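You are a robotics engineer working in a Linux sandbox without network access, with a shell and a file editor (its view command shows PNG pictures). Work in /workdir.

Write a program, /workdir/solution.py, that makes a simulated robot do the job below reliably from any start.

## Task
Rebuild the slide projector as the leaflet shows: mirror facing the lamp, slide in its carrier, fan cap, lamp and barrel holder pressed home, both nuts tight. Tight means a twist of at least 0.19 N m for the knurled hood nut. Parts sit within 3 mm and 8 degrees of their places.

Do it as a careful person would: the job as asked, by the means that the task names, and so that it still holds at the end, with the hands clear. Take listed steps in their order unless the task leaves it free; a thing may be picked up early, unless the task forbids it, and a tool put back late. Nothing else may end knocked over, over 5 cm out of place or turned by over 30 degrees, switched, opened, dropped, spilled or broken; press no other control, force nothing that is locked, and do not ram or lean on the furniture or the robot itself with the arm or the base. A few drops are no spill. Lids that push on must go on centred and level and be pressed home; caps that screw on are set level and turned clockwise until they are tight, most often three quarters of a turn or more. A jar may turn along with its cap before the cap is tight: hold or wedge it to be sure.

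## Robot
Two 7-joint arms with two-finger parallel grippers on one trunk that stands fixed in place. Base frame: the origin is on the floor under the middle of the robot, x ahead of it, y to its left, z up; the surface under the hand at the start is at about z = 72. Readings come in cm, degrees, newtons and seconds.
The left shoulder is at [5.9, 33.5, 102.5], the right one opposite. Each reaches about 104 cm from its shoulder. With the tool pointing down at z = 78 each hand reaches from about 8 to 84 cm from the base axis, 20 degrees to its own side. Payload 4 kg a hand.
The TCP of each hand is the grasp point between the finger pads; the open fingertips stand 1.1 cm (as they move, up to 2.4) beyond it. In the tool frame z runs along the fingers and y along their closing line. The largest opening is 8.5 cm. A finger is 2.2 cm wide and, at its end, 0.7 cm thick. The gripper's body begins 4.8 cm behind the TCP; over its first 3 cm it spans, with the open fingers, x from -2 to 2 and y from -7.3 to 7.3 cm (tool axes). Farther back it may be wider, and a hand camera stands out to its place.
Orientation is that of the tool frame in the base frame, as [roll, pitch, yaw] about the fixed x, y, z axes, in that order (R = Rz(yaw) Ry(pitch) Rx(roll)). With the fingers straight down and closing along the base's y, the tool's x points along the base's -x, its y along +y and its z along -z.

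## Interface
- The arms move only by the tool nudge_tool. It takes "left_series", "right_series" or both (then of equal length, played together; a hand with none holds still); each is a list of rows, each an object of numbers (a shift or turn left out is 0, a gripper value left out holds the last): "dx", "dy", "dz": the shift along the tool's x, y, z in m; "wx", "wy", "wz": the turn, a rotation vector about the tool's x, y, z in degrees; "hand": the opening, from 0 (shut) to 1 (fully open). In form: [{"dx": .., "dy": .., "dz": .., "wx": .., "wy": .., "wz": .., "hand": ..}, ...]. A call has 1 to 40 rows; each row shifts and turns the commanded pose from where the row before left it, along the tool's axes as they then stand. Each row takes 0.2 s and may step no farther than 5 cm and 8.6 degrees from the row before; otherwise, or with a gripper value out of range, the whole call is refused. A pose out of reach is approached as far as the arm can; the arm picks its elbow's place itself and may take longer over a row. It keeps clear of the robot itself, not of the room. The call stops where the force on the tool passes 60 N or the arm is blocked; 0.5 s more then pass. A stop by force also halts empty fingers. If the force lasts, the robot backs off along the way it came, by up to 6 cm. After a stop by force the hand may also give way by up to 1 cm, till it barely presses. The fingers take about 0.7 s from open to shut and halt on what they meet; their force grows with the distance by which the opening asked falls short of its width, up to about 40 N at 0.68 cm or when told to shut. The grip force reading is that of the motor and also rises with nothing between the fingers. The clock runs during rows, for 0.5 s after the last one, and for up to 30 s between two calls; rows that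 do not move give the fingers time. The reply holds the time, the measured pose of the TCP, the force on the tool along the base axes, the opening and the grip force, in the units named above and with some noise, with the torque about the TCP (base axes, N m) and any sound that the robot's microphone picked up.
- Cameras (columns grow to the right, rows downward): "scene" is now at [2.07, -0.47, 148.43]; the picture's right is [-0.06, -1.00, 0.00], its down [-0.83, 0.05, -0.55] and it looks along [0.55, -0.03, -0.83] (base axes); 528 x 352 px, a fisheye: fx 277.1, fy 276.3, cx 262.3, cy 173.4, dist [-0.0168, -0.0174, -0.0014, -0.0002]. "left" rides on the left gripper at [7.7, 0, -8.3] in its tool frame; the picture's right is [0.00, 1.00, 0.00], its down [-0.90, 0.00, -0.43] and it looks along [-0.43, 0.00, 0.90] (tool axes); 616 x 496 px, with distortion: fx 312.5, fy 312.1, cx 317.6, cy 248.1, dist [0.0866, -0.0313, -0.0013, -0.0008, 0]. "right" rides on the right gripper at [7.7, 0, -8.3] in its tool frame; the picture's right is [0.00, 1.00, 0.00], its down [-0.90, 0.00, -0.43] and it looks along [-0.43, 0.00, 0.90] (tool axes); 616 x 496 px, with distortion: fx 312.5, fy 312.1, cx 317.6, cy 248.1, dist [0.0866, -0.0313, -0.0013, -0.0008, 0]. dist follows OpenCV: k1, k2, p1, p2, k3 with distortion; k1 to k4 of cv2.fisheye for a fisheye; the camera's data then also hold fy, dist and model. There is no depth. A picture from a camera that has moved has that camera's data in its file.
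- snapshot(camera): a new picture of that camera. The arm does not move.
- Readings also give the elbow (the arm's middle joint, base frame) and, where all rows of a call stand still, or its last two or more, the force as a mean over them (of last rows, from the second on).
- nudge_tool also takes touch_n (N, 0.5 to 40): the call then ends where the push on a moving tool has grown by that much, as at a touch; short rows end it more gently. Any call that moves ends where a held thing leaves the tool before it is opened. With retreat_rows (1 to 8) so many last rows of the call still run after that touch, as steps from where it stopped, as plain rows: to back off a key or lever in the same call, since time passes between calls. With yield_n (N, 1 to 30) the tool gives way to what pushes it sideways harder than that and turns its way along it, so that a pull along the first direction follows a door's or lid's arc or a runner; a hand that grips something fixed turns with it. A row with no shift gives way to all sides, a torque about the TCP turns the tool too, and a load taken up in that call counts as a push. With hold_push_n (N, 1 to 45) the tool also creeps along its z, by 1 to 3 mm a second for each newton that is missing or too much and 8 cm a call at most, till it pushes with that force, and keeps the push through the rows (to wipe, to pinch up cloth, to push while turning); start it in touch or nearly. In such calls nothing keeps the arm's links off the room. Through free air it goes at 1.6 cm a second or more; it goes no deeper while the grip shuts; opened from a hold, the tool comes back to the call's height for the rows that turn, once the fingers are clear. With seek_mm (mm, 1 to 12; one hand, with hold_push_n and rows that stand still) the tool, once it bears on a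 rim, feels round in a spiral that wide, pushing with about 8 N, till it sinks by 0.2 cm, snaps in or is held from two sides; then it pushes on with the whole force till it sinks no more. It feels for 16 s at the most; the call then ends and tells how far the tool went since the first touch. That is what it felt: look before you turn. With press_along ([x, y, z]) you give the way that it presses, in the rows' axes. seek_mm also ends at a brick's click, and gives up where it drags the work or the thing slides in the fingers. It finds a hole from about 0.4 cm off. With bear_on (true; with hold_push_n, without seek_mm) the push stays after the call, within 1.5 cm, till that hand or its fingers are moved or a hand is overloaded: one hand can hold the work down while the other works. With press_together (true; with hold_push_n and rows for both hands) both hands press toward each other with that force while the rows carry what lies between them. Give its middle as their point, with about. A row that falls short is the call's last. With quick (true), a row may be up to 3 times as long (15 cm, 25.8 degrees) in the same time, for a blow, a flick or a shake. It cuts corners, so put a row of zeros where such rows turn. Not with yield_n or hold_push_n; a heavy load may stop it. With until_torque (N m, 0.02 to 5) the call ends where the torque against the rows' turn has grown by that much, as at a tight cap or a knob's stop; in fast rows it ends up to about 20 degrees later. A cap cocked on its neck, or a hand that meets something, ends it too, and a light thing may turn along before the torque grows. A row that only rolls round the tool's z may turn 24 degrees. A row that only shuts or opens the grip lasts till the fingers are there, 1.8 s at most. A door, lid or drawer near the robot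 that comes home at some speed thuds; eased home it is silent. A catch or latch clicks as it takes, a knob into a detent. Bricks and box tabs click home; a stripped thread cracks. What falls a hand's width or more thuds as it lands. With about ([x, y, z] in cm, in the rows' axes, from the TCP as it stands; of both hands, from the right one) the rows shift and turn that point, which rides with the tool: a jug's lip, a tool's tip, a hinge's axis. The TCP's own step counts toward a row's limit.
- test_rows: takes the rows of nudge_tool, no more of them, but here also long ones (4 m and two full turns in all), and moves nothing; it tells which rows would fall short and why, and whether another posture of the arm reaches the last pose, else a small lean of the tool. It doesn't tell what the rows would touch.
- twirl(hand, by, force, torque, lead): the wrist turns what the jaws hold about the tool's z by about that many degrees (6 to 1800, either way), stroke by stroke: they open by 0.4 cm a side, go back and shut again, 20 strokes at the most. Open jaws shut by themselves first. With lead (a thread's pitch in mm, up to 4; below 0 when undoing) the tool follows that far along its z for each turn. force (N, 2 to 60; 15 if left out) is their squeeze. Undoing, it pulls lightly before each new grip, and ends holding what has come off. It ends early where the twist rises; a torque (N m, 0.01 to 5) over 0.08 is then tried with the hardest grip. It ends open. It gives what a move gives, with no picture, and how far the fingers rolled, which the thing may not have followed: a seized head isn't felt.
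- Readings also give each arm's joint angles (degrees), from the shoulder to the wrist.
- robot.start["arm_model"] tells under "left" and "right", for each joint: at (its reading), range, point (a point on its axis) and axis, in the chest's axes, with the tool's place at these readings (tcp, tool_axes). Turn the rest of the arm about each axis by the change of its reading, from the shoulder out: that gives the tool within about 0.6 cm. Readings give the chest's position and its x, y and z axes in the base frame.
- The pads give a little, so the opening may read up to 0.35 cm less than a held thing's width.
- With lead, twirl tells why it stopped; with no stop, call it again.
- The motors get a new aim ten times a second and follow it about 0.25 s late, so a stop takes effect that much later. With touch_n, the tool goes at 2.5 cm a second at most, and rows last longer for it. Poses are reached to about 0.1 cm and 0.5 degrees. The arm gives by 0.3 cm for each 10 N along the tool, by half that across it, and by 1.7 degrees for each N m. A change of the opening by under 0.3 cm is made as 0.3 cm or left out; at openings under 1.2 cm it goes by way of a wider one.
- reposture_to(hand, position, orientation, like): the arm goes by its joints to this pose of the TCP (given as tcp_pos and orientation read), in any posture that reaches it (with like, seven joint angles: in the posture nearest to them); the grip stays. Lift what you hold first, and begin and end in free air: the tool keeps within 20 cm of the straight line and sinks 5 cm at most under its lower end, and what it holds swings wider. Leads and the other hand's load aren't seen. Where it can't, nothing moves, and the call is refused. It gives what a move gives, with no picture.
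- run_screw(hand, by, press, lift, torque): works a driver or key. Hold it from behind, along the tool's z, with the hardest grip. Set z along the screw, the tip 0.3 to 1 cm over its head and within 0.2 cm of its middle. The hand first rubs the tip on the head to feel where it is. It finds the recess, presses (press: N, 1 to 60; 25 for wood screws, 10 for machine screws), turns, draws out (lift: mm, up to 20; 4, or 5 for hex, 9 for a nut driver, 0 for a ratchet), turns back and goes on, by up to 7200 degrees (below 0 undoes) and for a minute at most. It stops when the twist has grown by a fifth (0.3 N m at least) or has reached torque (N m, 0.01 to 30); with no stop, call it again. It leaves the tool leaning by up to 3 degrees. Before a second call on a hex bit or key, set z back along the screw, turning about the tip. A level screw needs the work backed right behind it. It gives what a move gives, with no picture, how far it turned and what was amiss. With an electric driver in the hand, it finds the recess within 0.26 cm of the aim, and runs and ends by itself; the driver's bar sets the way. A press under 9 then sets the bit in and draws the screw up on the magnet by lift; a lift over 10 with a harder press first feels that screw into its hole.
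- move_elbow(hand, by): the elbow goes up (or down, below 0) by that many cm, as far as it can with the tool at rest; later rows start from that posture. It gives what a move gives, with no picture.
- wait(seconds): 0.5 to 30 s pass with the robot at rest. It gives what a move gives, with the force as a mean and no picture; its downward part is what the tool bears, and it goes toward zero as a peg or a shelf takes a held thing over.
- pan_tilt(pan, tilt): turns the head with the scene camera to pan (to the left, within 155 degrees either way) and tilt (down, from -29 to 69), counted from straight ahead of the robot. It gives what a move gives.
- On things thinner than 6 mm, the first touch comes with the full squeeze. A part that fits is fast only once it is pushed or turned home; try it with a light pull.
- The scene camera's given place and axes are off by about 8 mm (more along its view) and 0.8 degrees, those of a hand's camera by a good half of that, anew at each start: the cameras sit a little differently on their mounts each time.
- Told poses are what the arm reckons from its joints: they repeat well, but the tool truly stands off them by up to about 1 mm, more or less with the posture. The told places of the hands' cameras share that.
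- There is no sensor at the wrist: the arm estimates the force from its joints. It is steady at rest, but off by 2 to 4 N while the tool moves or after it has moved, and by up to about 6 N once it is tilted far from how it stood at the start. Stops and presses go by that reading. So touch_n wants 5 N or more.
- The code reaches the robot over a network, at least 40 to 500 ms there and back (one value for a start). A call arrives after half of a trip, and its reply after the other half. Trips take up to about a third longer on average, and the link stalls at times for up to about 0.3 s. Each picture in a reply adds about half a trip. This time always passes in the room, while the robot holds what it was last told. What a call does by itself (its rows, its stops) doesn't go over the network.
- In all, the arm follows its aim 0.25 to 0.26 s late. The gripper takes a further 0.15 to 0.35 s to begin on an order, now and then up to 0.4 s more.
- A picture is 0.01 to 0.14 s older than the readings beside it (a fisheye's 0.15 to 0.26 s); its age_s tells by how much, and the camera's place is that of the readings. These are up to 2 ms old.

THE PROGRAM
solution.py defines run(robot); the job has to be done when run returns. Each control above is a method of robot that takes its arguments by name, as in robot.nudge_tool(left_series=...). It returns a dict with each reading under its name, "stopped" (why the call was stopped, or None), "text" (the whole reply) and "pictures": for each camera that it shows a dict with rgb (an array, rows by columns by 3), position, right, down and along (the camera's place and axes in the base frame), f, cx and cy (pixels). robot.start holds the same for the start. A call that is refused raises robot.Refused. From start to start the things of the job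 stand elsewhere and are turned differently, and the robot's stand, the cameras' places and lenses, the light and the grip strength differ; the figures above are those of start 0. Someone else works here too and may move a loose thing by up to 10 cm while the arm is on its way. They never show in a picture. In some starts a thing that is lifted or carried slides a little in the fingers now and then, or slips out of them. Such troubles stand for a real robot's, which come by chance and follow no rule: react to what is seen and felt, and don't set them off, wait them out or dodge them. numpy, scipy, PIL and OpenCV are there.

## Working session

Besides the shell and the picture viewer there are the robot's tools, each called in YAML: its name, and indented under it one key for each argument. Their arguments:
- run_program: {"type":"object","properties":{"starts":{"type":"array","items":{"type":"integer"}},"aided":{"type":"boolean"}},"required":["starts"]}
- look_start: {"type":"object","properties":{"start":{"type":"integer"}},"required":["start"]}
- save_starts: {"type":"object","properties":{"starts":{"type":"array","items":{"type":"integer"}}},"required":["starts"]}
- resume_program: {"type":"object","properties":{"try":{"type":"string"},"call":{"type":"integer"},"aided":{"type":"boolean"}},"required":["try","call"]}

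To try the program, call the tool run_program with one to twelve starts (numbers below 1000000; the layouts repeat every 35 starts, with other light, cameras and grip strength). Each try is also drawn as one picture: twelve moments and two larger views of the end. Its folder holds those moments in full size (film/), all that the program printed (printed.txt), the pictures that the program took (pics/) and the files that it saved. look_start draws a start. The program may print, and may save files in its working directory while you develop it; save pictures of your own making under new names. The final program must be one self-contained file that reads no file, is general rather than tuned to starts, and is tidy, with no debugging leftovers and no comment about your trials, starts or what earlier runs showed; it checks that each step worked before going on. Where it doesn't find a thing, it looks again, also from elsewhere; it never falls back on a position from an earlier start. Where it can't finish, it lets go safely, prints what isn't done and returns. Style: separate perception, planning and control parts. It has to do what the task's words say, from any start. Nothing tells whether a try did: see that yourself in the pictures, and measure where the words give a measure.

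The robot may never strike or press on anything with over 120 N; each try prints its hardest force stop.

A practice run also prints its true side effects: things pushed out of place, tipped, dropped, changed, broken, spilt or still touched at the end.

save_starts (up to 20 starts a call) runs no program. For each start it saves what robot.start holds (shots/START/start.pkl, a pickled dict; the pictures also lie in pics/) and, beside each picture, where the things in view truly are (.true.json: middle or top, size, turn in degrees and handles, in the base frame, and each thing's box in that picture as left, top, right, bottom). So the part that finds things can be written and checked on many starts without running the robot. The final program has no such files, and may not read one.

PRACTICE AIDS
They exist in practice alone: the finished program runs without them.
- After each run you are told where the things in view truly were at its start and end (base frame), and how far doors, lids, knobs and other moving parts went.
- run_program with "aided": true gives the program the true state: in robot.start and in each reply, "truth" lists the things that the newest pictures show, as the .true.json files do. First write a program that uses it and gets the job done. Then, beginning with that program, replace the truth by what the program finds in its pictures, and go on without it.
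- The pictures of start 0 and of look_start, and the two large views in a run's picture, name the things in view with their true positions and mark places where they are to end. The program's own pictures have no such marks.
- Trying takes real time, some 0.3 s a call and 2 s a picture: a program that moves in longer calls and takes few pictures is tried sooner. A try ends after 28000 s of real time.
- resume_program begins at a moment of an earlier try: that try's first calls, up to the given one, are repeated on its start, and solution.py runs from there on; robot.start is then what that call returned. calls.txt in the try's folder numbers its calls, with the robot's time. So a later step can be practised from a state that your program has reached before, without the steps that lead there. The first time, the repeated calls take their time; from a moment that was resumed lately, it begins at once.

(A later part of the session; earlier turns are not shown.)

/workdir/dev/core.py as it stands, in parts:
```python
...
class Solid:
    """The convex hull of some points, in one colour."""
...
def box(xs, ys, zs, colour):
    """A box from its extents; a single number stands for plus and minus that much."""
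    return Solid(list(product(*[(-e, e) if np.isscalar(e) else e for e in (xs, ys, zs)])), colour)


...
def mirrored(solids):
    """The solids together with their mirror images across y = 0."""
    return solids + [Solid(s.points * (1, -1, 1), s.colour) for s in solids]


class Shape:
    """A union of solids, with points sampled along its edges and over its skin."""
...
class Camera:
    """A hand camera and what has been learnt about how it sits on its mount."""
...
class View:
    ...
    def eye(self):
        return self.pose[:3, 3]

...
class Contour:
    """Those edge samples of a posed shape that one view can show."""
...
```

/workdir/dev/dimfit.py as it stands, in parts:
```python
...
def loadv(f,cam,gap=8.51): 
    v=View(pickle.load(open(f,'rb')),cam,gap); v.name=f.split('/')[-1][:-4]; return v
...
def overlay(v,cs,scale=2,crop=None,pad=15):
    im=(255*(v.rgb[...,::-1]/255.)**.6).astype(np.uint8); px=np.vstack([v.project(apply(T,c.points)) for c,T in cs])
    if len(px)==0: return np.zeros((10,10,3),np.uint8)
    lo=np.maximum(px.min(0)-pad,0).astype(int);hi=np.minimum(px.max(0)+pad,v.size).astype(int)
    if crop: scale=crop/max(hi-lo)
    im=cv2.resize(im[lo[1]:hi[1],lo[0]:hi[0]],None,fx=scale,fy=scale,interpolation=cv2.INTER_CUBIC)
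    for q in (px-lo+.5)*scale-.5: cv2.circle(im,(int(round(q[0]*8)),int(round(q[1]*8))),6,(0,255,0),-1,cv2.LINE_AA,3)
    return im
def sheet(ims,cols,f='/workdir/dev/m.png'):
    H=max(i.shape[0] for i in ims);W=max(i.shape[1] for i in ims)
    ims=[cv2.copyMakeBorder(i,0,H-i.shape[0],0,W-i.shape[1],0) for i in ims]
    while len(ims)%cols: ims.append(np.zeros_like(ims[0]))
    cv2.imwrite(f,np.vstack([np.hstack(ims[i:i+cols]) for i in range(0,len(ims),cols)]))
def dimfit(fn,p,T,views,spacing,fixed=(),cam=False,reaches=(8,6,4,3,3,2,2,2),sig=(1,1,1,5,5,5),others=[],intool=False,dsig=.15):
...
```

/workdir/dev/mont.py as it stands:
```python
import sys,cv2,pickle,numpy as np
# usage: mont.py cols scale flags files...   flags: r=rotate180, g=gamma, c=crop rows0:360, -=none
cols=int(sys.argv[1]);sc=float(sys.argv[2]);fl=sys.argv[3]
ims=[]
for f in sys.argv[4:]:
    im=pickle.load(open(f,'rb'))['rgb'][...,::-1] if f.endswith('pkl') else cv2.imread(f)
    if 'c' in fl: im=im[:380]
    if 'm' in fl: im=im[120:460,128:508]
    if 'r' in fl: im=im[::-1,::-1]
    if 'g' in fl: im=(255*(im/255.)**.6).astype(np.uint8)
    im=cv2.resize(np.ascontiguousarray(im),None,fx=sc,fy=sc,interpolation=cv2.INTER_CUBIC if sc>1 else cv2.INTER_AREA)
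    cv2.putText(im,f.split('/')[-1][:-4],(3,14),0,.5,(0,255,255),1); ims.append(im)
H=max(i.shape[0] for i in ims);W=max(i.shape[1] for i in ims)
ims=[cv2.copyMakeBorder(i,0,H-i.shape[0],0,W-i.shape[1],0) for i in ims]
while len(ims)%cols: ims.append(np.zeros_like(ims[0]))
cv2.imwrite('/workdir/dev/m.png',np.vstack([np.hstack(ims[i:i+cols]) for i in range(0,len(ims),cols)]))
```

```bash
cd /workdir; ls runs/005_start0 runs/007_start0 runs/006_start0 start0/pics; cat dev/e1.py; cat dev/tab.txt | head -40; python3 dev/mont.py 4 0.75 rg runs/007_start0/part_{0,1,2,3,4,5,6,7,8,9,10,11,12,13}.pkl runs/007_start0/far_{0,1}.pkl
```

```text
runs/005_start0:
base_0.pkl
base_1.pkl
base_10.pkl
base_11.pkl
base_2.pkl
base_3.pkl
base_4.pkl
base_5.pkl
base_6.pkl
base_7.pkl
base_8.pkl
base_9.pkl
calls.txt
film
film.png
leaf_0_-13.pkl
leaf_0_-20.pkl
leaf_0_-6.pkl
leaf_0_1.pkl
leaf_0_8.pkl
leaf_1_-13.pkl
leaf_1_-20.pkl
leaf_1_-6.pkl
leaf_1_1.pkl
leaf_1_8.pkl
leaf_2_-13.pkl
leaf_2_-20.pkl
leaf_2_-6.pkl
leaf_2_1.pkl
leaf_2_8.pkl
left_0.pkl
left_1.pkl
left_2.pkl
left_3.pkl
left_4.pkl
left_5.pkl
part_0.pkl
part_1.pkl
part_2.pkl
part_3.pkl
part_4.pkl
part_5.pkl
part_6.pkl
part_7.pkl
part_8.pkl
pics
printed.txt
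solution.py

runs/006_start0:
calls.txt
film
film.png
fing_0.3.pkl
fing_0.6.pkl
fing_0.pkl
fing_1.pkl
grip_-90_0.15.pkl
grip_-90_0.5.pkl
grip_-90_0.pkl
grip_-90_1.pkl
grip_0_0.15.pkl
grip_0_0.5.pkl
grip_0_0.pkl
grip_0_1.pkl
pics
printed.txt
solution.py

runs/007_start0:
base_0.pkl
base_1.pkl
base_10.pkl
base_11.pkl
base_12.pkl
base_13.pkl
base_14.pkl
base_15.pkl
base_16.pkl
base_17.pkl
base_2.pkl
base_3.pkl
base_4.pkl
base_5.pkl
base_6.pkl
base_7.pkl
base_8.pkl
base_9.pkl
calls.txt
far_0.pkl
far_1.pkl
far_2.pkl
far_3.pkl
film
film.png
left_0.pkl
left_1.pkl
left_2.pkl
left_3.pkl
left_4.pkl
left_5.pkl
left_6.pkl
left_7.pkl
left_8.pkl
part_0.pkl
part_1.pkl
part_10.pkl
part_11.pkl
part_12.pkl
part_13.pkl
part_2.pkl
part_3.pkl
part_4.pkl
part_5.pkl
part_6.pkl
part_7.pkl
part_8.pkl
part_9.pkl
pics
printed.txt
solution.py

start0/pics:
000_left.json
000_left.png
000_right.json
000_right.png
000_scene.json
000_scene.png
def run(robot):
    b=Bot(robot); h='right'
    aim=[*b.pose(h)]
    def mv(p,R=None,step=4.5,still=0,tag='',**k):
        R=aim[1] if R is None else R; p=np.array(p,float)
        rows=b.rows(aim[0],aim[1],p,R,step)+[{}]*still
        for i in range(0,len(rows),40): o=b.call('nudge_tool',right_series=rows[i:i+40],**k)
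        aim[:]=p,R; pr(tag)
    def pr(tag):
        p1,R1=b.pose(h); print(tag,np.round(p1-aim[0],2),np.round(Rot.from_matrix(R1@aim[1].T).as_rotvec(degrees=True),1),b.last[h+'_contact_force'])
    def w(s=.5): b.call('wait',seconds=s); pr('   wait')
    rng=np.random.default_rng(0)
    for i in range(5):
        p=np.array([54,-5,92])+rng.uniform(-5,5,3)*[1,2,0]
        mv(p,Rz(rng.uniform(-60,30))@DOWN,still=2,tag='far'); w()
        mv(p-[0,0,2],step=.7,tag='down2'); w()
        mv(p-[0,0,2.5],step=.25,still=2,tag='down.5')
        mv(p-[0,0,3],step=.1,still=2,tag='down.5 slow')
    def shot(t,d,az,el,name):
        p,R=look_pose(t,d,az,el); R=Rot.from_matrix(R).as_matrix(); mv(p,R,still=3,tag=name); b.call('wait',seconds=.8); b.snap('right',name)
    for k,a in enumerate([([54.5,-13,75],17,0,88),([54.5,-8,75],17,0,88),([54.5,-3,75],17,0,88),([54.5,2,78],20,0,88),([54.5,8,78],20,0,88),([54.3,-3,76],30,0,75),
        ([54.3,5,80],19,0,35),([54.3,-4,77],17,0,35),([54.3,-12,77],17,0,35),
        ([54.3,-10,76],19,40,45),([54.3,-1,77],19,40,55),([54.3,-10,76],19,-60,50),([54.3,0,78],21,-45,50),([54.3,-5,78],24,-90,70),([54.3,-5,78],24,-135,75),([54.3,-8,77],21,-180,75),([54.3,0,78],24,-180,75),([54.3,-5,78],24,-90,70)]):
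        shot(*a,f'base_{k}')
    mv([55,-20,100],DOWN)
    for k,a in enumerate([([62,-29,74],20,0,85),([62,-28,76],19,0,45),([62,-28,76],19,-60,55),([57,-39,73],15,0,85),([57,-39,74],16,30,50),([57,-39,74],16,-50,50),([44,-23,73],15,0,85),([44,-23,74],15,40,50),([44,-23,74],15,-60,50),([44,-23,74],15,-150,65),([44,-23,74],15,-60,65),
        ([37,-10,74],15,0,85),([38,-10,75],16,-40,50),([40,-10,76],17,30,45)]):
        shot(*a,f'part_{k}')
    mv([55,-10,95],DOWN)
    for k,a in enumerate([([68,-8,75],18,0,80),([68,-8,77],17,0,40),([68,-8,76],17,40,55),([68,-8,76],17,-40,50)]):
        shot(*a,f'far_{k}')
    mv([50,-30,104],DOWN)
    for k,(t,d,az,el) in enumerate([([43,26,77],18,0,88),([43,26,77],19,-50,50),([43,26,77],19,50,50),([43,26,77],19,-17,40),([43,26,77],19,72,60),([75,29,80],22,0,62),([75,29,79],26,-30,40),([75,29,79],26,40,40),([75,29,79],24,0,40)]):
        p,R=look_pose(t,d,az,el)
        b.go('left',p,R,still=3); b.call('wait',seconds=.8); b.snap('left',f'left_{k}')
== lamp mirror 35
  0 [43.8, 28.8, 75.7] [0.6, 5.0, 5.0] -107.0 0 [73.2, 78.2] 
  1 [58.0, 37.0, 75.7] [0.6, 5.0, 5.0] -116.0 0 [73.2, 78.2] 
  2 [50.9, 23.2, 75.7] [0.6, 5.0, 5.0] -85.0 0 [73.2, 78.2] 
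  3 [53.1, 40.3, 75.7] [0.6, 5.0, 5.0] -106.0 0 [73.2, 78.2] 
  4 [51.2, 38.2, 75.7] [0.6, 5.0, 5.0] -120.0 0 [73.2, 78.2] 
  5 [53.8, 29.7, 75.7] [0.6, 5.0, 5.0] -105.0 0 [73.2, 78.2] 
  6 [56.4, 20.4, 75.7] [0.6, 5.0, 5.0] -83.0 0 [73.2, 78.2] 
  7 [54.9, 38.2, 75.7] [0.6, 5.0, 5.0] -101.0 0 [73.2, 78.2] 
  8 [51.0, 27.4, 75.7] [0.6, 5.0, 5.0] -75.0 0 [73.2, 78.2] 
  9 [48.7, 31.7, 75.7] [0.6, 5.0, 5.0] -112.0 0 [73.2, 78.2] 
  10 [53.3, 35.9, 75.7] [0.6, 5.0, 5.0] -82.0 0 [73.2, 78.2] 
  11 [53.6, 23.4, 75.7] [0.6, 5.0, 5.0] -111.0 0 [73.2, 78.2] 
  12 [54.7, 32.9, 75.7] [0.6, 5.0, 5.0] -104.0 0 [73.2, 78.2] 
  13 [55.3, 33.2, 75.7] [0.6, 5.0, 5.0] -111.0 0 [73.2, 78.2] 
  14 [51.2, 19.7, 75.7] [0.6, 5.0, 5.0] -96.0 0 [73.2, 78.2] 
  15 [51.9, 31.1, 75.7] [0.6, 5.0, 5.0] -71.0 0 [73.2, 78.2] 
  16 [46.2, 15.7, 75.7] [0.6, 5.0, 5.0] -107.0 0 [73.2, 78.2] 
  17 [51.8, 27.0, 75.7] [0.6, 5.0, 5.0] -95.0 0 [73.2, 78.2] 
  18 [50.7, 32.0, 75.7] [0.6, 5.0, 5.0] -75.0 0 [73.2, 78.2] 
  19 [46.1, 16.3, 75.7] [0.6, 5.0, 5.0] -90.0 0 [73.2, 78.2] 
  20 [44.2, 27.0, 75.7] [0.6, 5.0, 5.0] -67.0 0 [73.2, 78.2] 
  21 [42.2, 34.7, 75.7] [0.6, 5.0, 5.0] -87.0 0 [73.2, 78.2] 
  22 [56.1, 22.2, 75.7] [0.6, 5.0, 5.0] -66.0 0 [73.2, 78.2] 
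  23 [49.6, 40.8, 75.7] [0.6, 5.0, 5.0] -98.0 0 [73.2, 78.2] 
  24 [50.8, 24.9, 75.7] [0.6, 5.0, 5.0] -50.0 0 [73.2, 78.2] 
  25 [54.8, 29.3, 75.7] [0.6, 5.0, 5.0] -94.0 0 [73.2, 78.2] 
  26 [56.2, 29.2, 75.7] [0.6, 5.0, 5.0] -86.0 0 [73.2, 78.2] 
  27 [56.3, 32.4, 75.7] [0.6, 5.0, 5.0] -112.0 0 [73.2, 78.2] 
  28 [58.0, 19.5, 75.7] [0.6, 5.0, 5.0] -90.0 0 [73.2, 78.2] 
  29 [51.7, 19.3, 75.7] [0.6, 5.0, 5.0] -94.0 0 [73.2, 78.2] 
  30 [56.3, 28.9, 75.7] [0.6, 5.0, 5.0] -97.0 0 [73.2, 78.2] 
  31 [61.0, 31.6, 75.7] [0.6, 5.0, 5.0] -124.0 0 [73.2, 78.2] 
  32 [53.2, 28.9, 75.7] [0.6, 5.0, 5.0] -107.0 0 [73.2, 78.2] 
  33 [51.1, 30.7, 75.7] [0.6, 5.0, 5.0] -89.0 0 [73.2, 78.2] 
  34 [51.3, 20.7, 75.7] [0.6, 5.0, 5.0] -116.0 0 [73.2, 78.2] 
== brass-framed lens 35
  0 [41.1, 19.9, 75.7] [0.6, 5.0, 5.0] -107.0 0 [73.2, 78.2] 
  1 [54.0, 28.7, 75.7] [0.6, 5.0, 5.0] -116.0 0 [73.2, 78.2] 
  2 [51.6, 13.9, 75.7] [0.6, 5.0, 5.0] -85.0 0 [73.2, 78.2] 
```

View /workdir/dev/m.png

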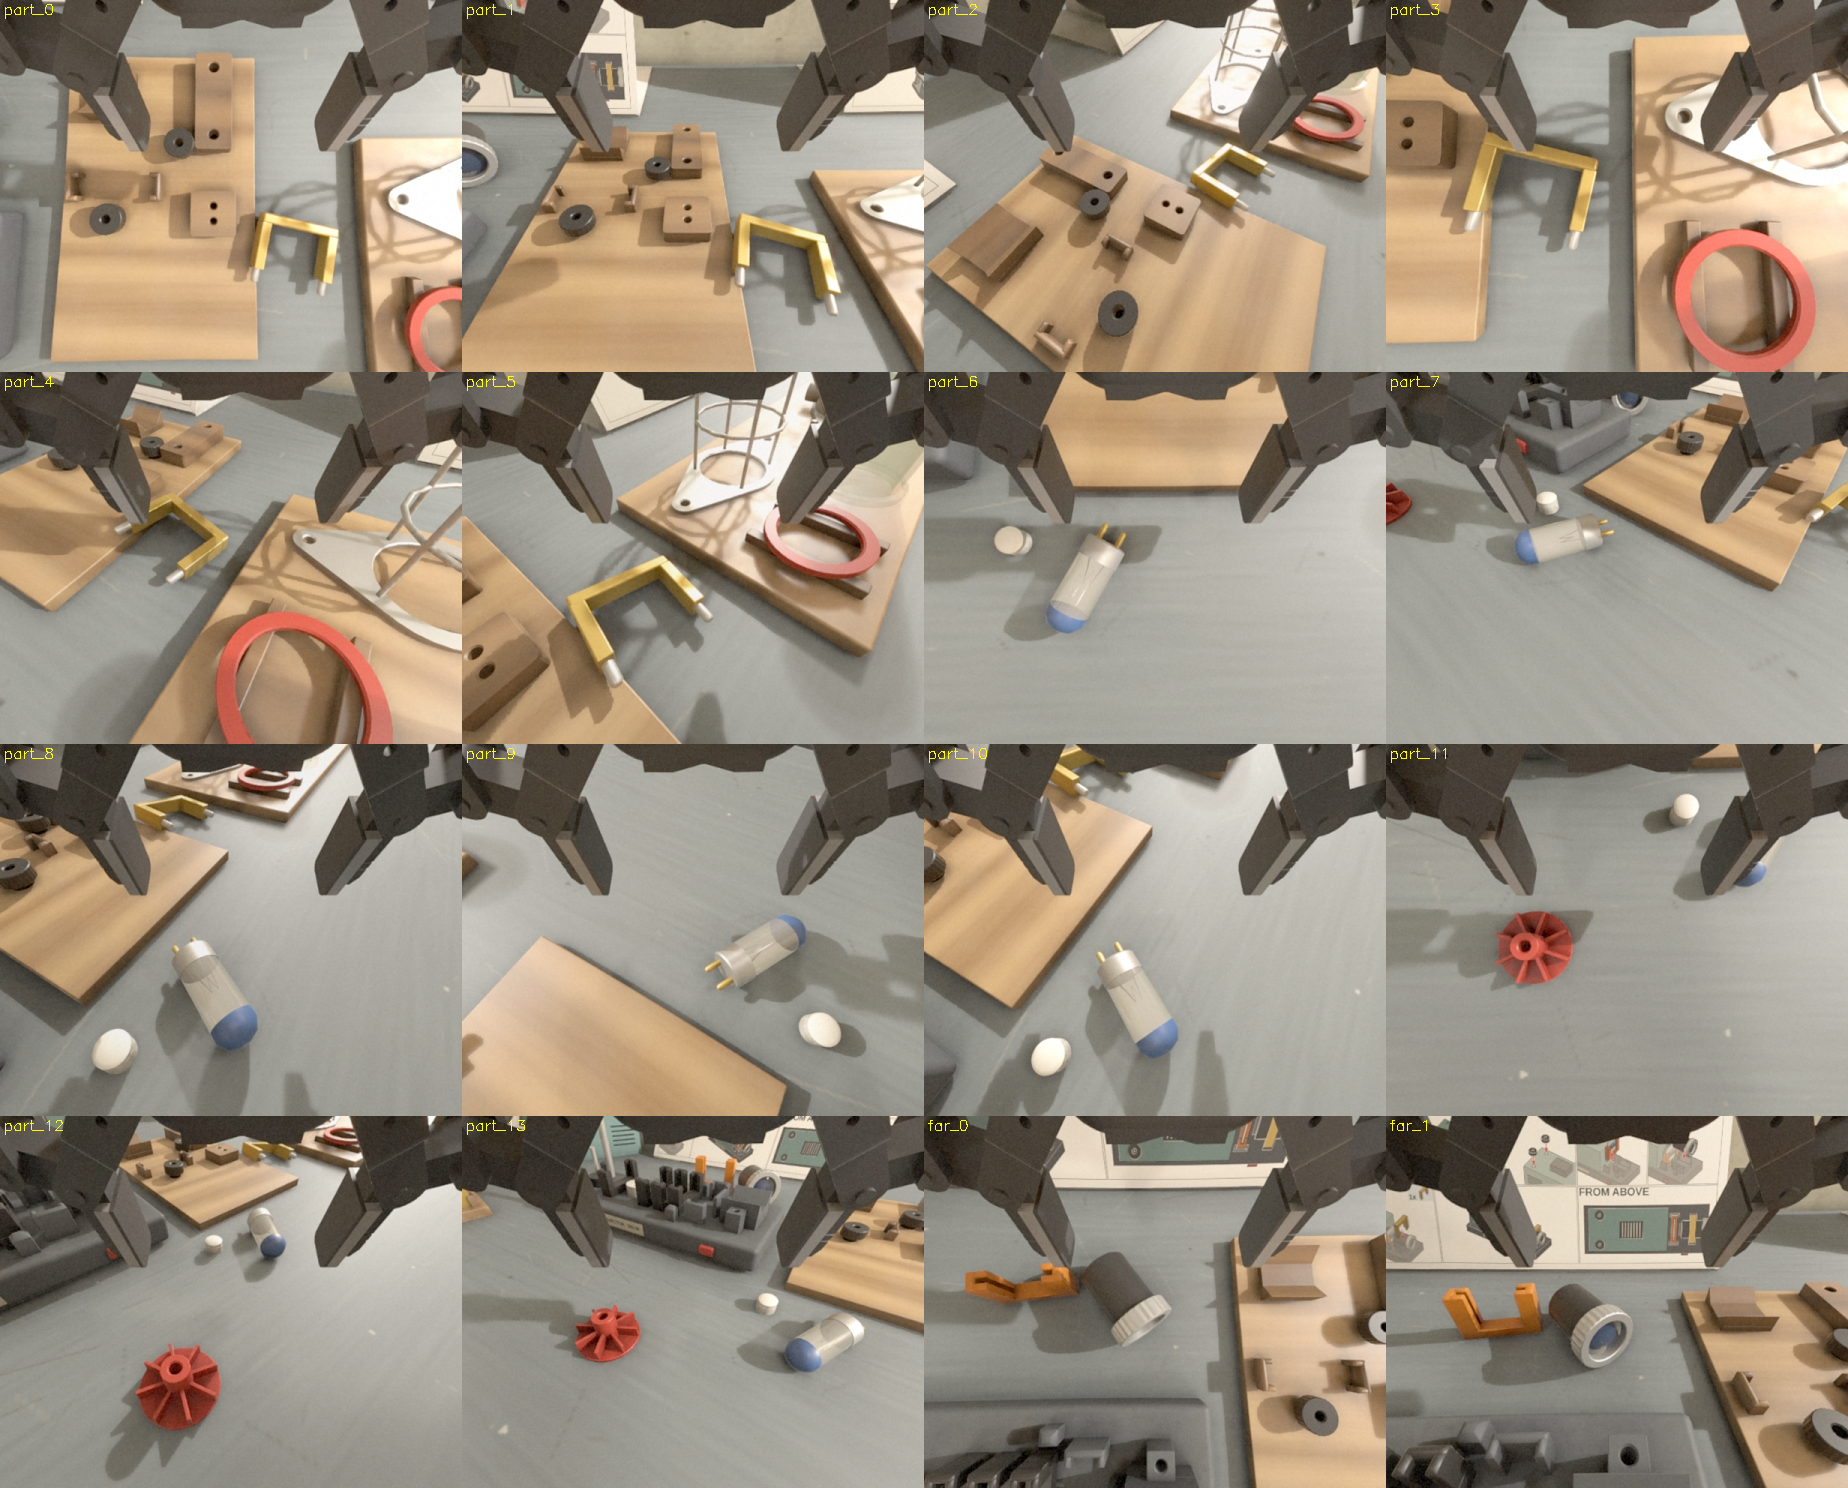

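View /workdir/start0/pics/000_scene.png

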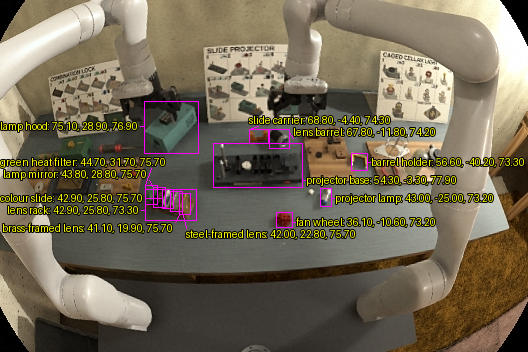

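```bash
cd /workdir; python3 dev/mont.py 3 1 rg runs/007_start0/left_{0,1,2,3,4,5,6,7,8}.pkl; cp dev/m.png dev/m1.png;  python3 dev/mont.py 3 1 rg runs/007_start0/base_{0,2,4,5,6,7,8,9,12}.pkl; cat shots/0/pics/*scene*.true.json | head -c 3000
```

```text
{"time_s": 0.0, "things": [{"name": "lamp mirror", "centre": [43.8, 28.8, 75.7], "size": [0.6, 5.0, 5.0], "yaw": -107.0, "tilt": 0, "foot_top_z": [73.2, 78.2], "box": [153, 187, 165, 207]}, {"name": "brass-framed lens", "centre": [41.1, 19.9, 75.7], "size": [0.6, 5.0, 5.0], "yaw": -107.0, "tilt": 0, "foot_top_z": [73.2, 78.2], "box": [179, 193, 190, 214]}, {"name": "green heat filter", "centre": [44.7, 31.7, 75.7], "size": [0.6, 5.0, 5.0], "yaw": -107.0, "tilt": 0, "foot_top_z": [73.2, 78.2], "box": [145, 185, 157, 204]}, {"name": "steel-framed lens", "centre": [42.0, 22.8, 75.7], "size": [0.6, 5.0, 5.0], "yaw": -107.0, "tilt": 0, "foot_top_z": [73.2, 78.2], "box": [170, 191, 182, 211]}, {"name": "fan wheel", "centre": [36.1, -10.6, 73.2], "size": [4.8, 4.8, 2.4], "yaw": -65.0, "tilt": 0, "foot_top_z": [72.0, 74.4], "box": [276, 212, 292, 227]}, {"name": "slide carrier", "centre": [68.8, -4.4, 74.3], "size": [1.4, 6.4, 4.6], "yaw": -172.0, "tilt": 0, "foot_top_z": [72.0, 76.6], "box": [249, 129, 268, 143]}, {"name": "colour slide", "centre": [42.9, 25.8, 75.7], "size": [0.3, 5.0, 5.0], "yaw": -107.0, "tilt": 0, "foot_top_z": [73.2, 78.2], "box": [162, 189, 173, 208]}, {"name": "lens barrel", "centre": [67.8, -11.8, 74.2], "size": [6.2, 4.7, 4.7], "yaw": -144.0, "tilt": 127, "foot_top_z": [70.7, 77.7], "box": [269, 129, 289, 148]}, {"name": "lamp hood", "centre": [75.1, 28.9, 76.9], "size": [18.9, 9.8, 9.9], "yaw": 149.0, "tilt": 0, "foot_top_z": [72.0, 81.9], "box": [144, 101, 198, 153]}, {"name": "fan cap", "centre":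 [45.2, -20.4, 72.6], "size": [1.6, 1.6, 1.2], "yaw": -110.0, "tilt": 0, "foot_top_z": [72.0, 73.2]}, {"name": "projector lamp", "centre": [43.0, -25.0, 73.2], "size": [2.4, 2.4, 6.6], "yaw": 151.0, "tilt": 91, "foot_top_z": [71.9, 74.4], "box": [320, 188, 331, 206]}, {"name": "barrel holder", "centre": [56.6, -40.2, 73.3], "size": [1.4, 6.4, 5.5], "yaw": -90.0, "tilt": 92, "foot_top_z": [72.0, 74.5], "box": [351, 153, 367, 170]}, {"name": "knurled hood nut", "centre": [65.5, -30.9, 73.7], "size": [2.4, 2.4, 1.5], "yaw": 98.0, "tilt": 0, "foot_top_z": [73.0, 74.5]}, {"name": "knurled hood nut", "centre": [59.4, -25.4, 73.7], "size": [2.4, 2.4, 1.5], "yaw": -86.0, "tilt": 0, "foot_top_z": [73.0, 74.5]}, {"name": "projector base", "centre": [54.3, -3.3, 77.9], "size": [29.5, 11.6, 11.8], "yaw": -90.0, "tilt": 0, "foot_top_z": [72.0, 83.7], "box": [213, 143, 302, 187]}, {"name": "lens rack", "centre": [42.9, 25.8, 73.3], "size": [15.6, 7.2, 2.6], "yaw": -107.0, "tilt": 0, "foot_top_z": [72.0, 74.6], "box": [145, 189, 196, 220]}]}
```

View /workdir/dev/m1.png

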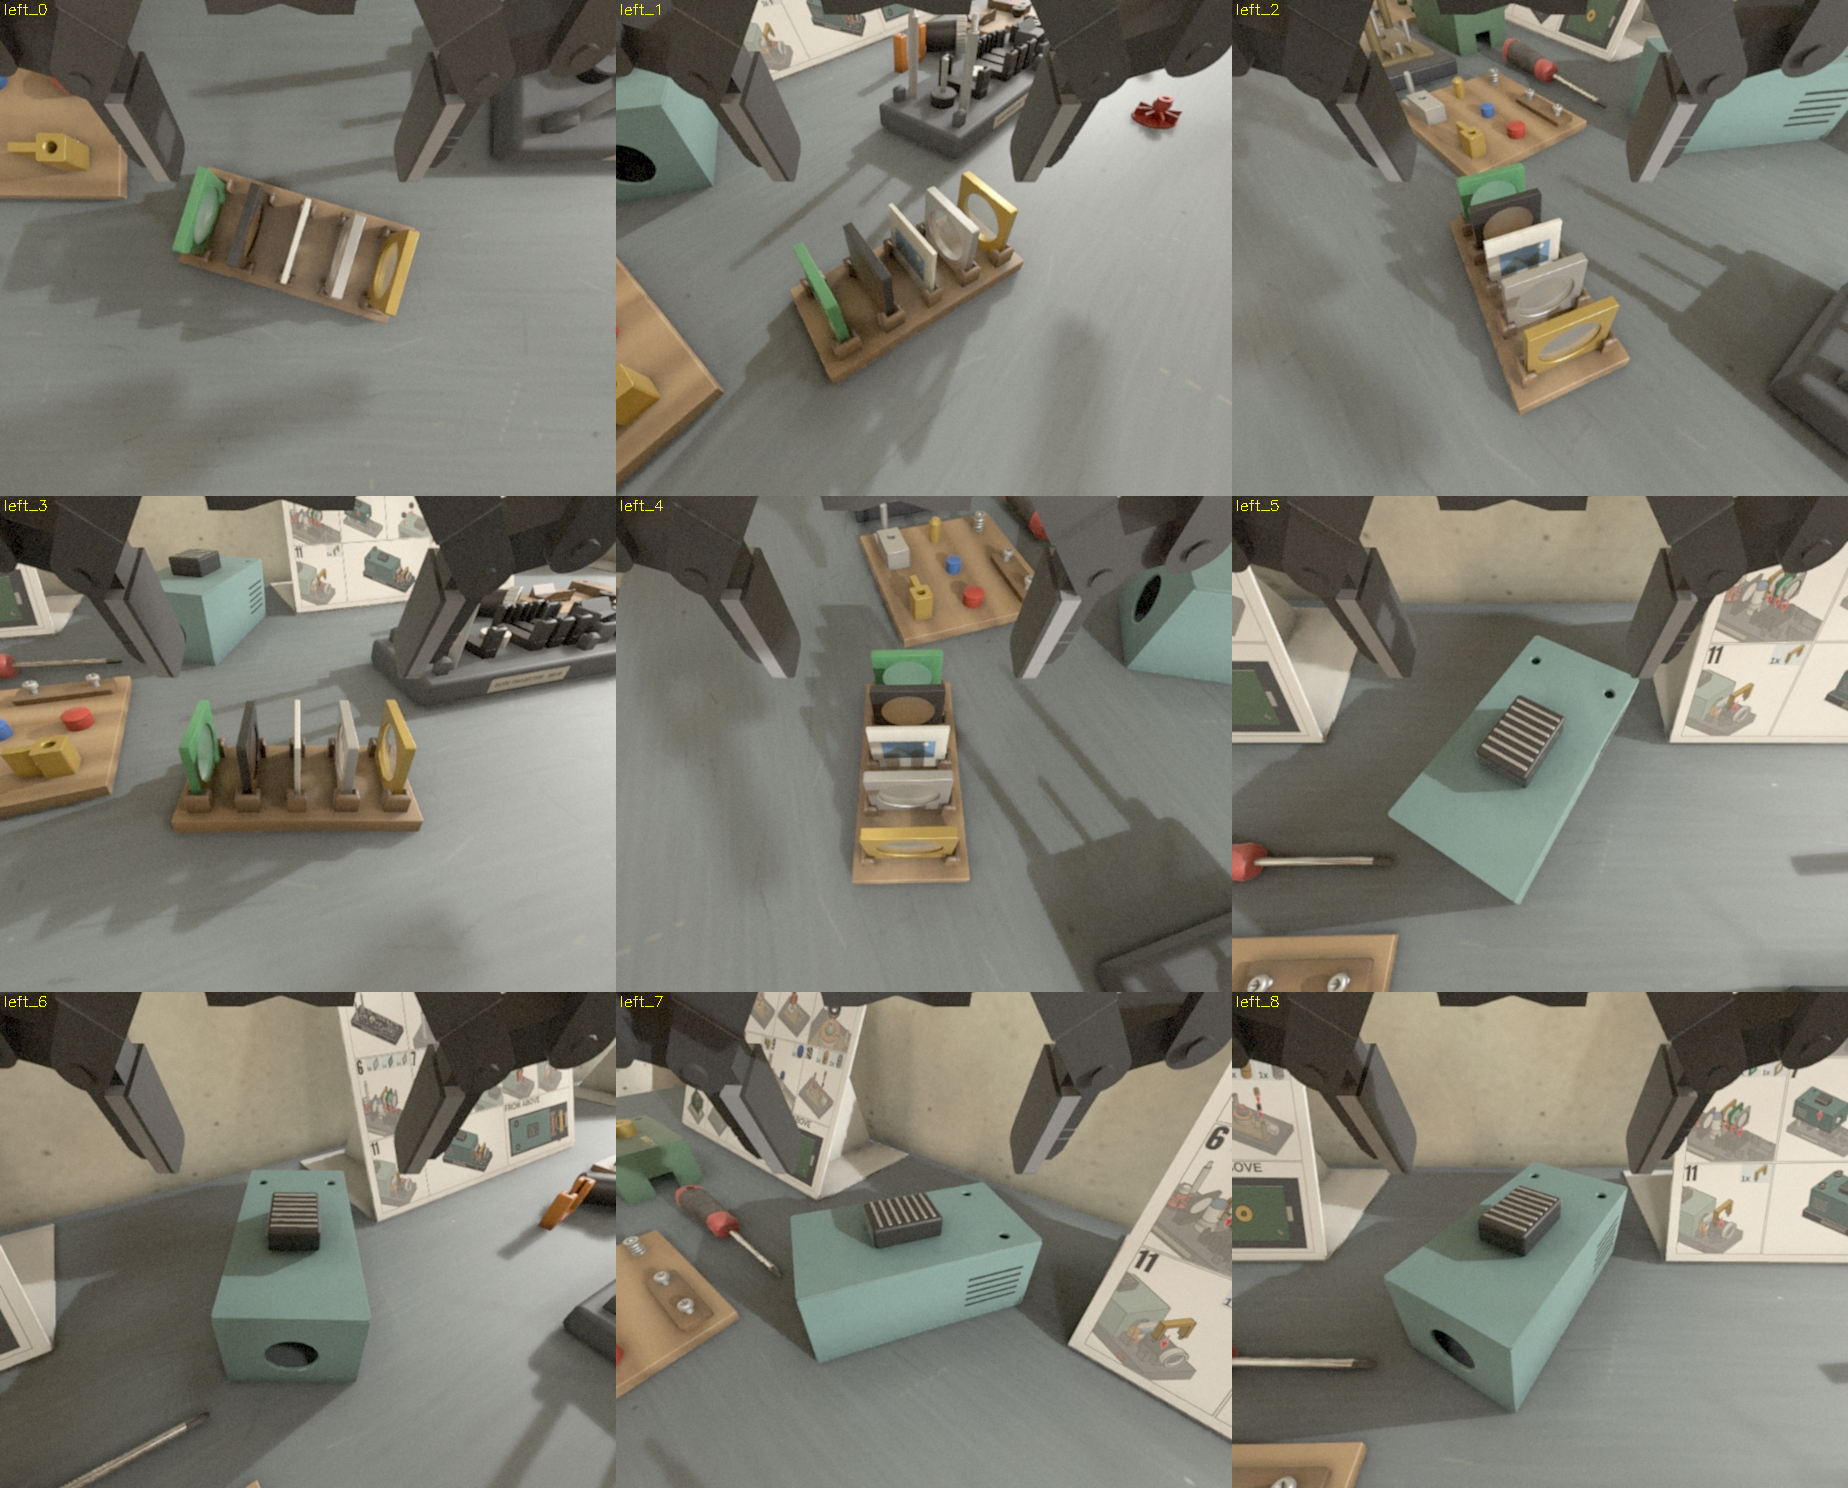

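View /workdir/dev/m.png

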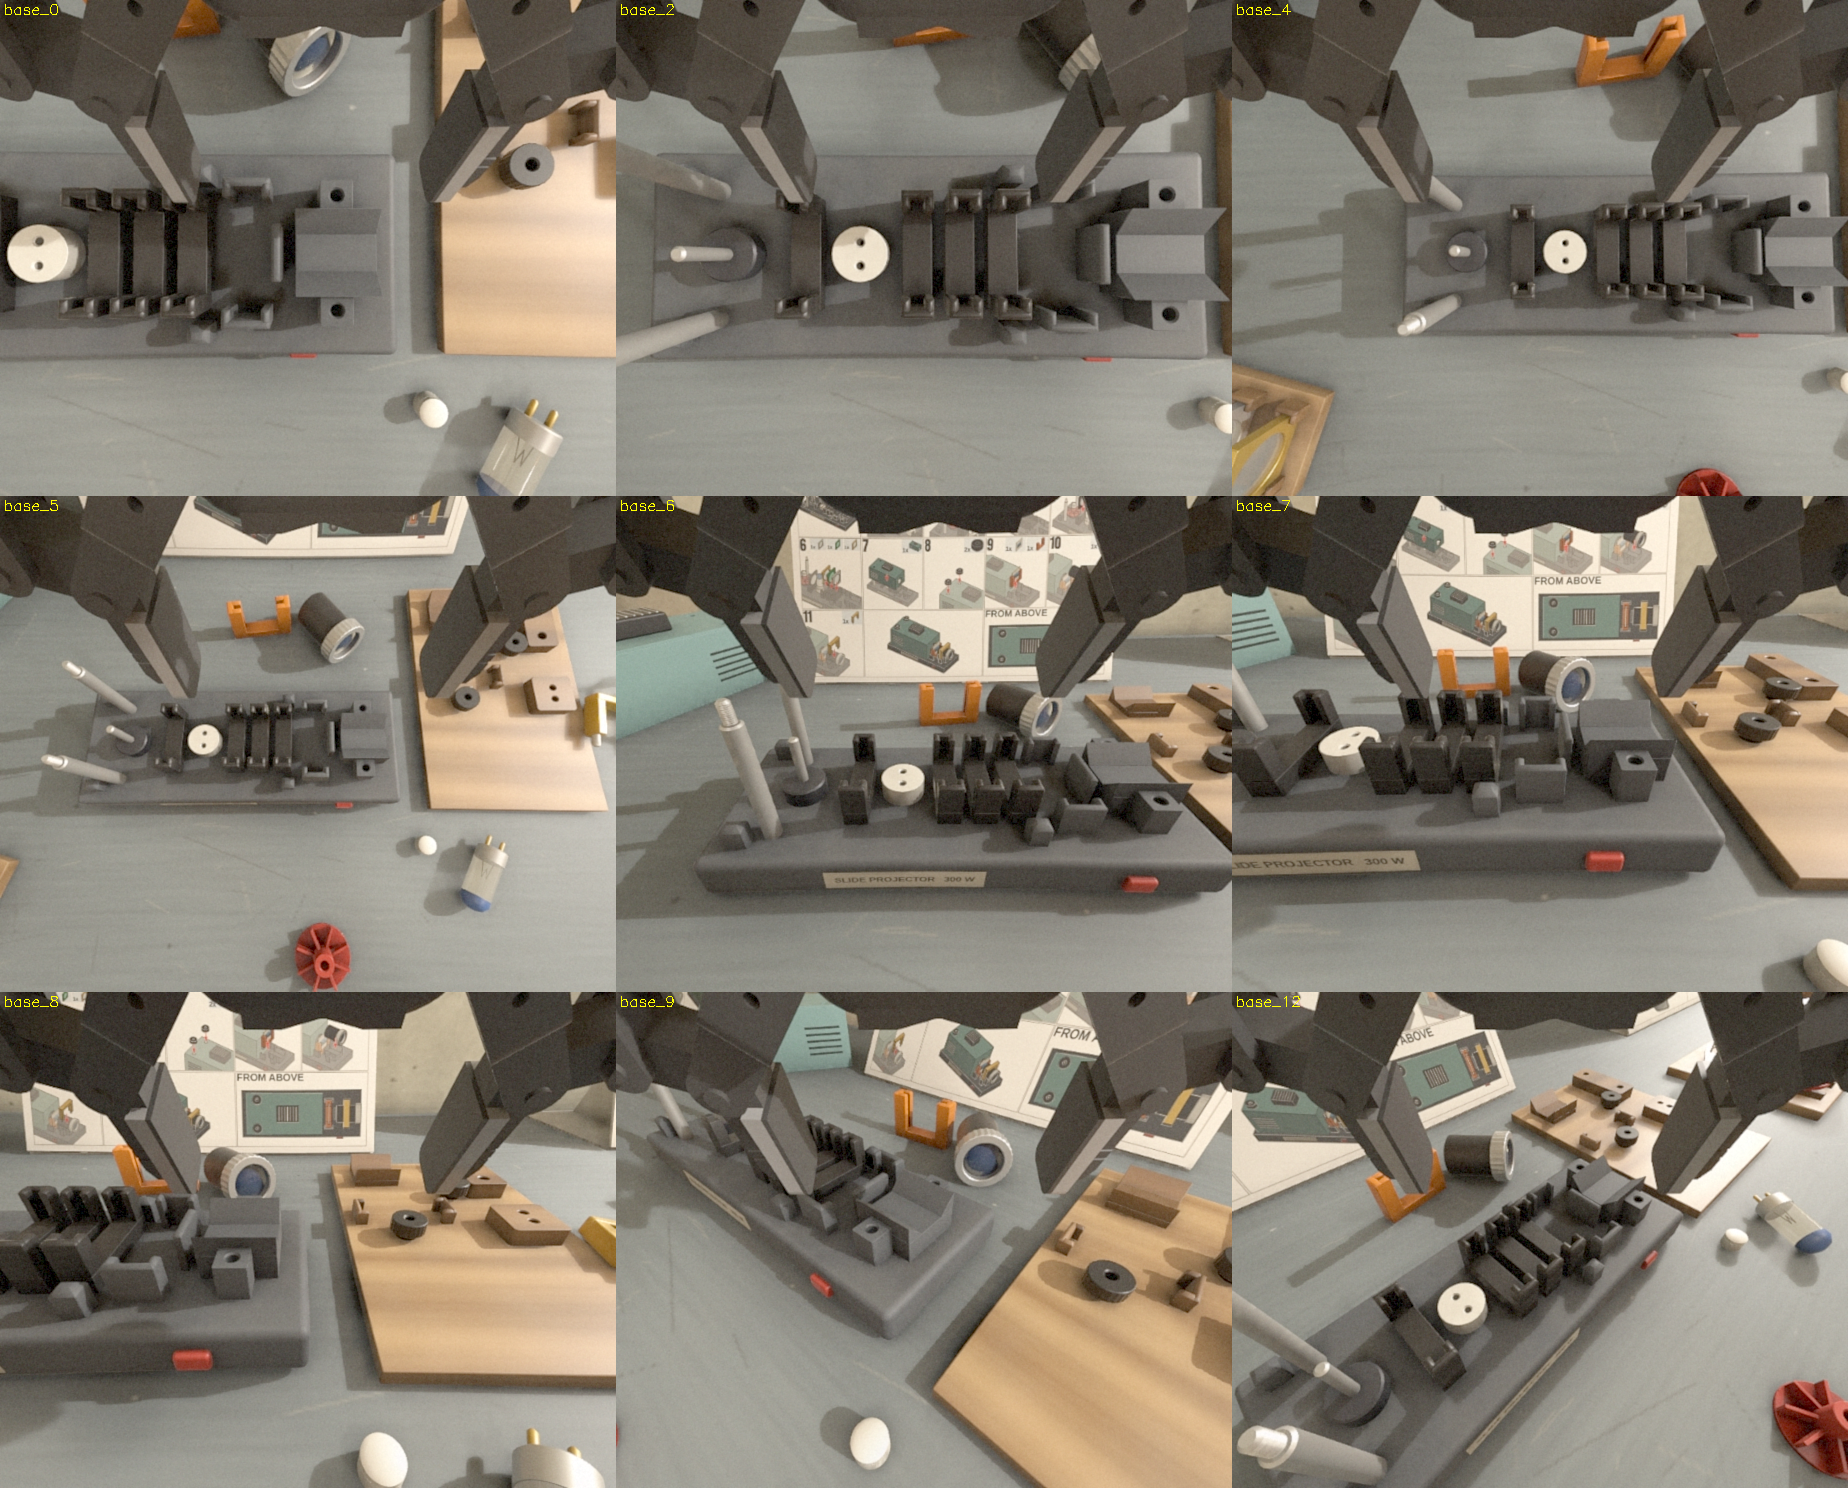

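```bash
cd /workdir/dev; cat > fitfing.py <<'E'
from dimfit import *
p,T,m=pickle.load(open('base.pkl','rb')); cam=Camera(); cam.mount=m
V=[loadv(f'../runs/007_start0/part_{i}.pkl',cam) for i in range(14)]+[loadv(f'../runs/007_start0/base_{i}.pkl',cam) for i in range(17)]
av=np.mean([v.rgb for v in V],0).astype(np.uint8)
def pad(p):
    g=type('P',(),p)
    return mirrored([box((g.w0,g.w1),(g.h,g.h+g.th),(g.tip-3.5,g.tip),'pad')])
P=dict(h=4.4,th=.5,tip=.98,w0=-1.1,w1=1.1)
p,T,CS=dimfit(pad,P,np.eye(4),V,.12,intool=True,sig=(.001,.3,.001,.001,.001,.001),reaches=(5,5,4,3,2,2,2))
v=V[11]; v.rgb=av
sh=Shape(pad(p),.15)
ims=[]
for s in (0,1):
    one=Shape([sh.solids[s]],.25); ims.append(overlay(v,[(Contour(v,one,v.tool@T,[]),v.tool@T)],crop=700,pad=25))
sheet(ims,2)
E
python3 fitfing.py
```

```text
pose [ 0.     0.045 -0.   ] [ 0. -0. -0.] mount [-0.284  0.488 -0.455  0.034  0.195  0.021] med res 0.26
h=4.02, th=0.47, tip=0.48, w0=-0.58, w1=1.67
```

View /workdir/dev/m.png

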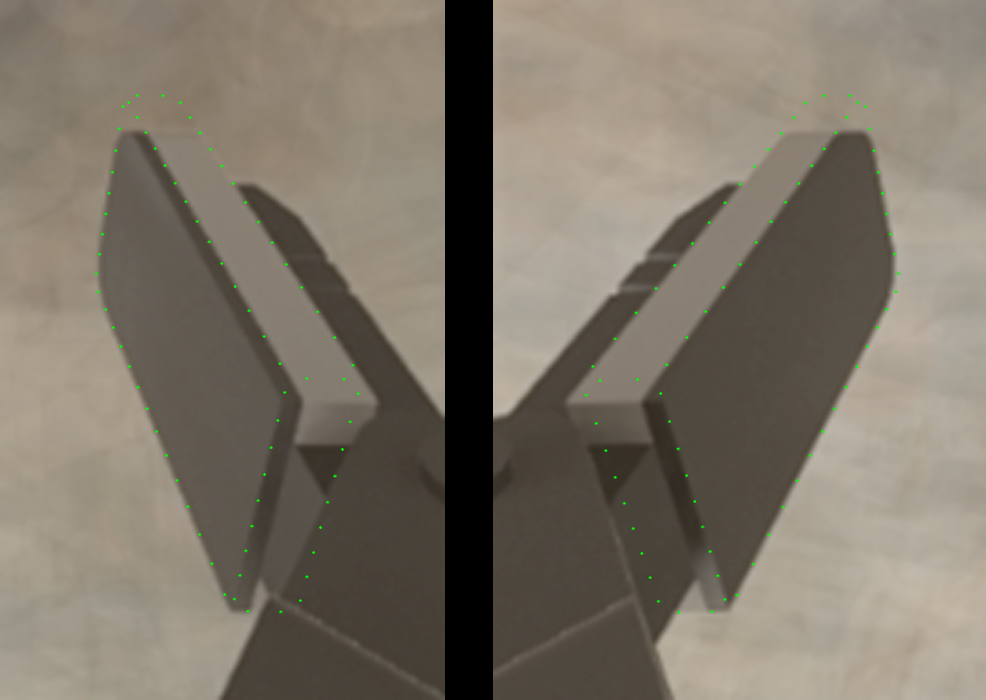

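```bash
cd /workdir/dev; cat > t.py <<'E'
from dimfit import *
p,T,m=pickle.load(open('base.pkl','rb')); cam=Camera(); cam.mount=m
V=[loadv(f'../runs/007_start0/part_{i}.pkl',cam) for i in range(14)]+[loadv(f'../runs/007_start0/base_{i}.pkl',cam) for i in range(17)]
av=np.mean([v.rgb for v in V],0).astype(np.uint8)
a=(255*(av[...,::-1]/255.)**.6).astype(np.uint8)
s=5
ims=[cv2.resize(a[280:440,x:x+130],None,fx=s,fy=s,interpolation=cv2.INTER_CUBIC) for x in (90,400)]
for im,x in zip(ims,(90,400)):
    for k in range(0,130,10): cv2.line(im,(k*s+2,0),(k*s+2,8),(0,255,255)); cv2.putText(im,str(x+k),(k*s,22),0,.35,(0,255,255))
    for k in range(0,160,10): cv2.line(im,(0,k*s+2),(8,k*s+2),(0,255,255)); cv2.putText(im,str(280+k),(10,k*s+6),0,.35,(0,255,255))
sheet(ims,2)
E
python3 t.py
```

```text
(no output)
```

View /workdir/dev/m.png

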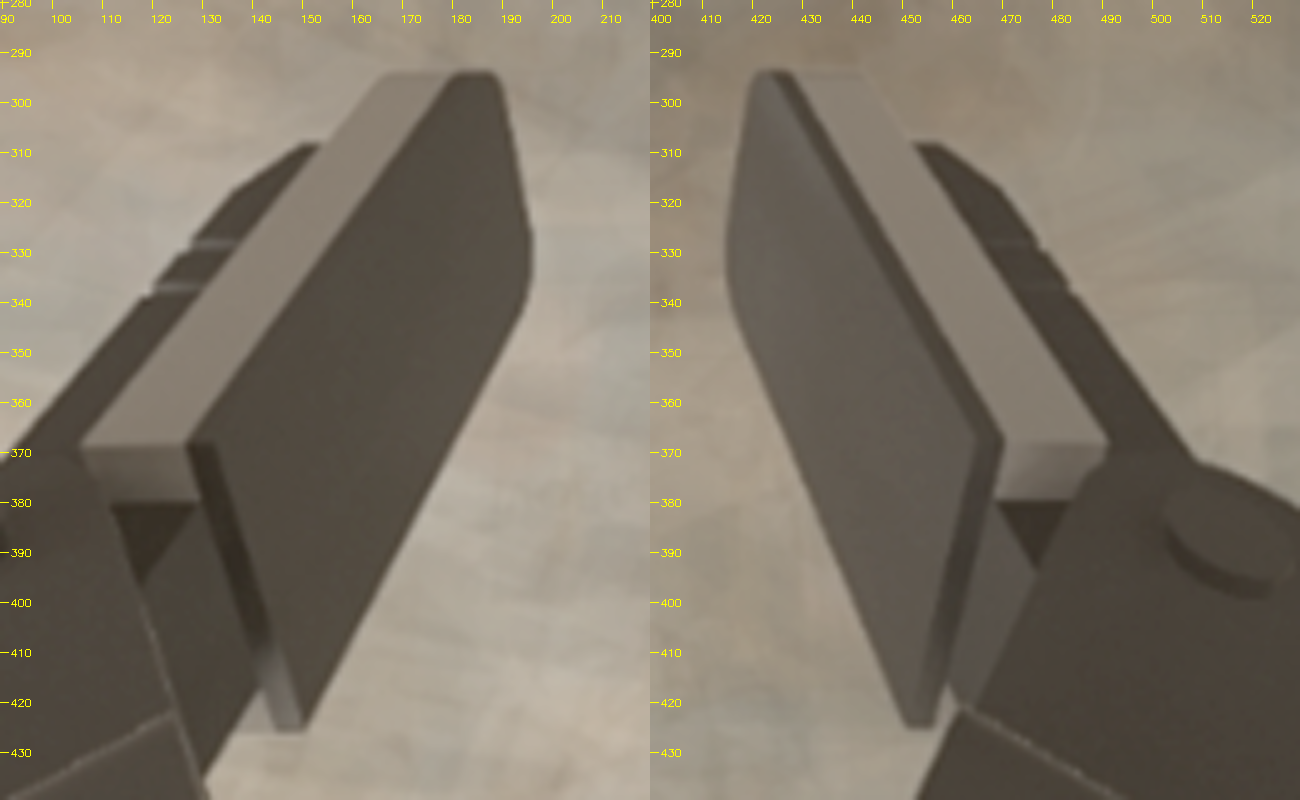

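```bash
cd /workdir/dev; cat > fitfing.py <<'E'
from dimfit import *
p,T,m=pickle.load(open('base.pkl','rb')); cam=Camera(); cam.mount=m
V=[loadv(f'../runs/007_start0/part_{i}.pkl',cam) for i in range(14)]+[loadv(f'../runs/007_start0/base_{i}.pkl',cam) for i in range(17)]
av=np.mean([v.rgb for v in V],0).astype(np.uint8)
def pad(p):
    g=type('P',(),p)
    pr=[(g.xc+s*g.w,g.tip-g.l) for s in(-1,1)]+[(g.xc+s*(g.w-g.r+g.r*np.cos(a)),g.tip-g.r+g.r*np.sin(a)) for s in(-1,1) for a in np.radians([0,22.5,45,67.5,90])]
    return mirrored([Solid([(x,y,z) for x,z in pr for y in (g.h,g.h+g.rub)],'r'),Solid([(x,y,z) for x,z in pr for y in (g.h+g.rub,g.h+g.th)],'c')])
P=dict(h=4.255,th=.65,rub=.13,tip=1.11,w=1.1,xc=0,r=.5,l=3.75)
p,T,CS=dimfit(pad,P,np.eye(4),V,.12,fixed=('h',),intool=True,sig=(.001,.3,.001,.001,.001,.001),reaches=(4,4,4,3,2,2,2))
v=V[11]; v.rgb=av
sh=Shape(pad(p),.15)
ims=[]
for s in (0,1):
    one=Shape(sh.solids[2*s:2*s+2],.2); ims.append(overlay(v,[(Contour(v,one,v.tool@T,[]),v.tool@T)],crop=600,pad=15))
sheet(ims,2)
E
python3 fitfing.py
```

```text
pose [ 0.     0.011 -0.   ] [ 0. -0.  0.] mount [-0.284  0.488 -0.455  0.034  0.195  0.021] med res 0.08
th=0.66, rub=0.15, tip=1.05, w=1.09, xc=0.03, r=0.47, l=3.72
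```

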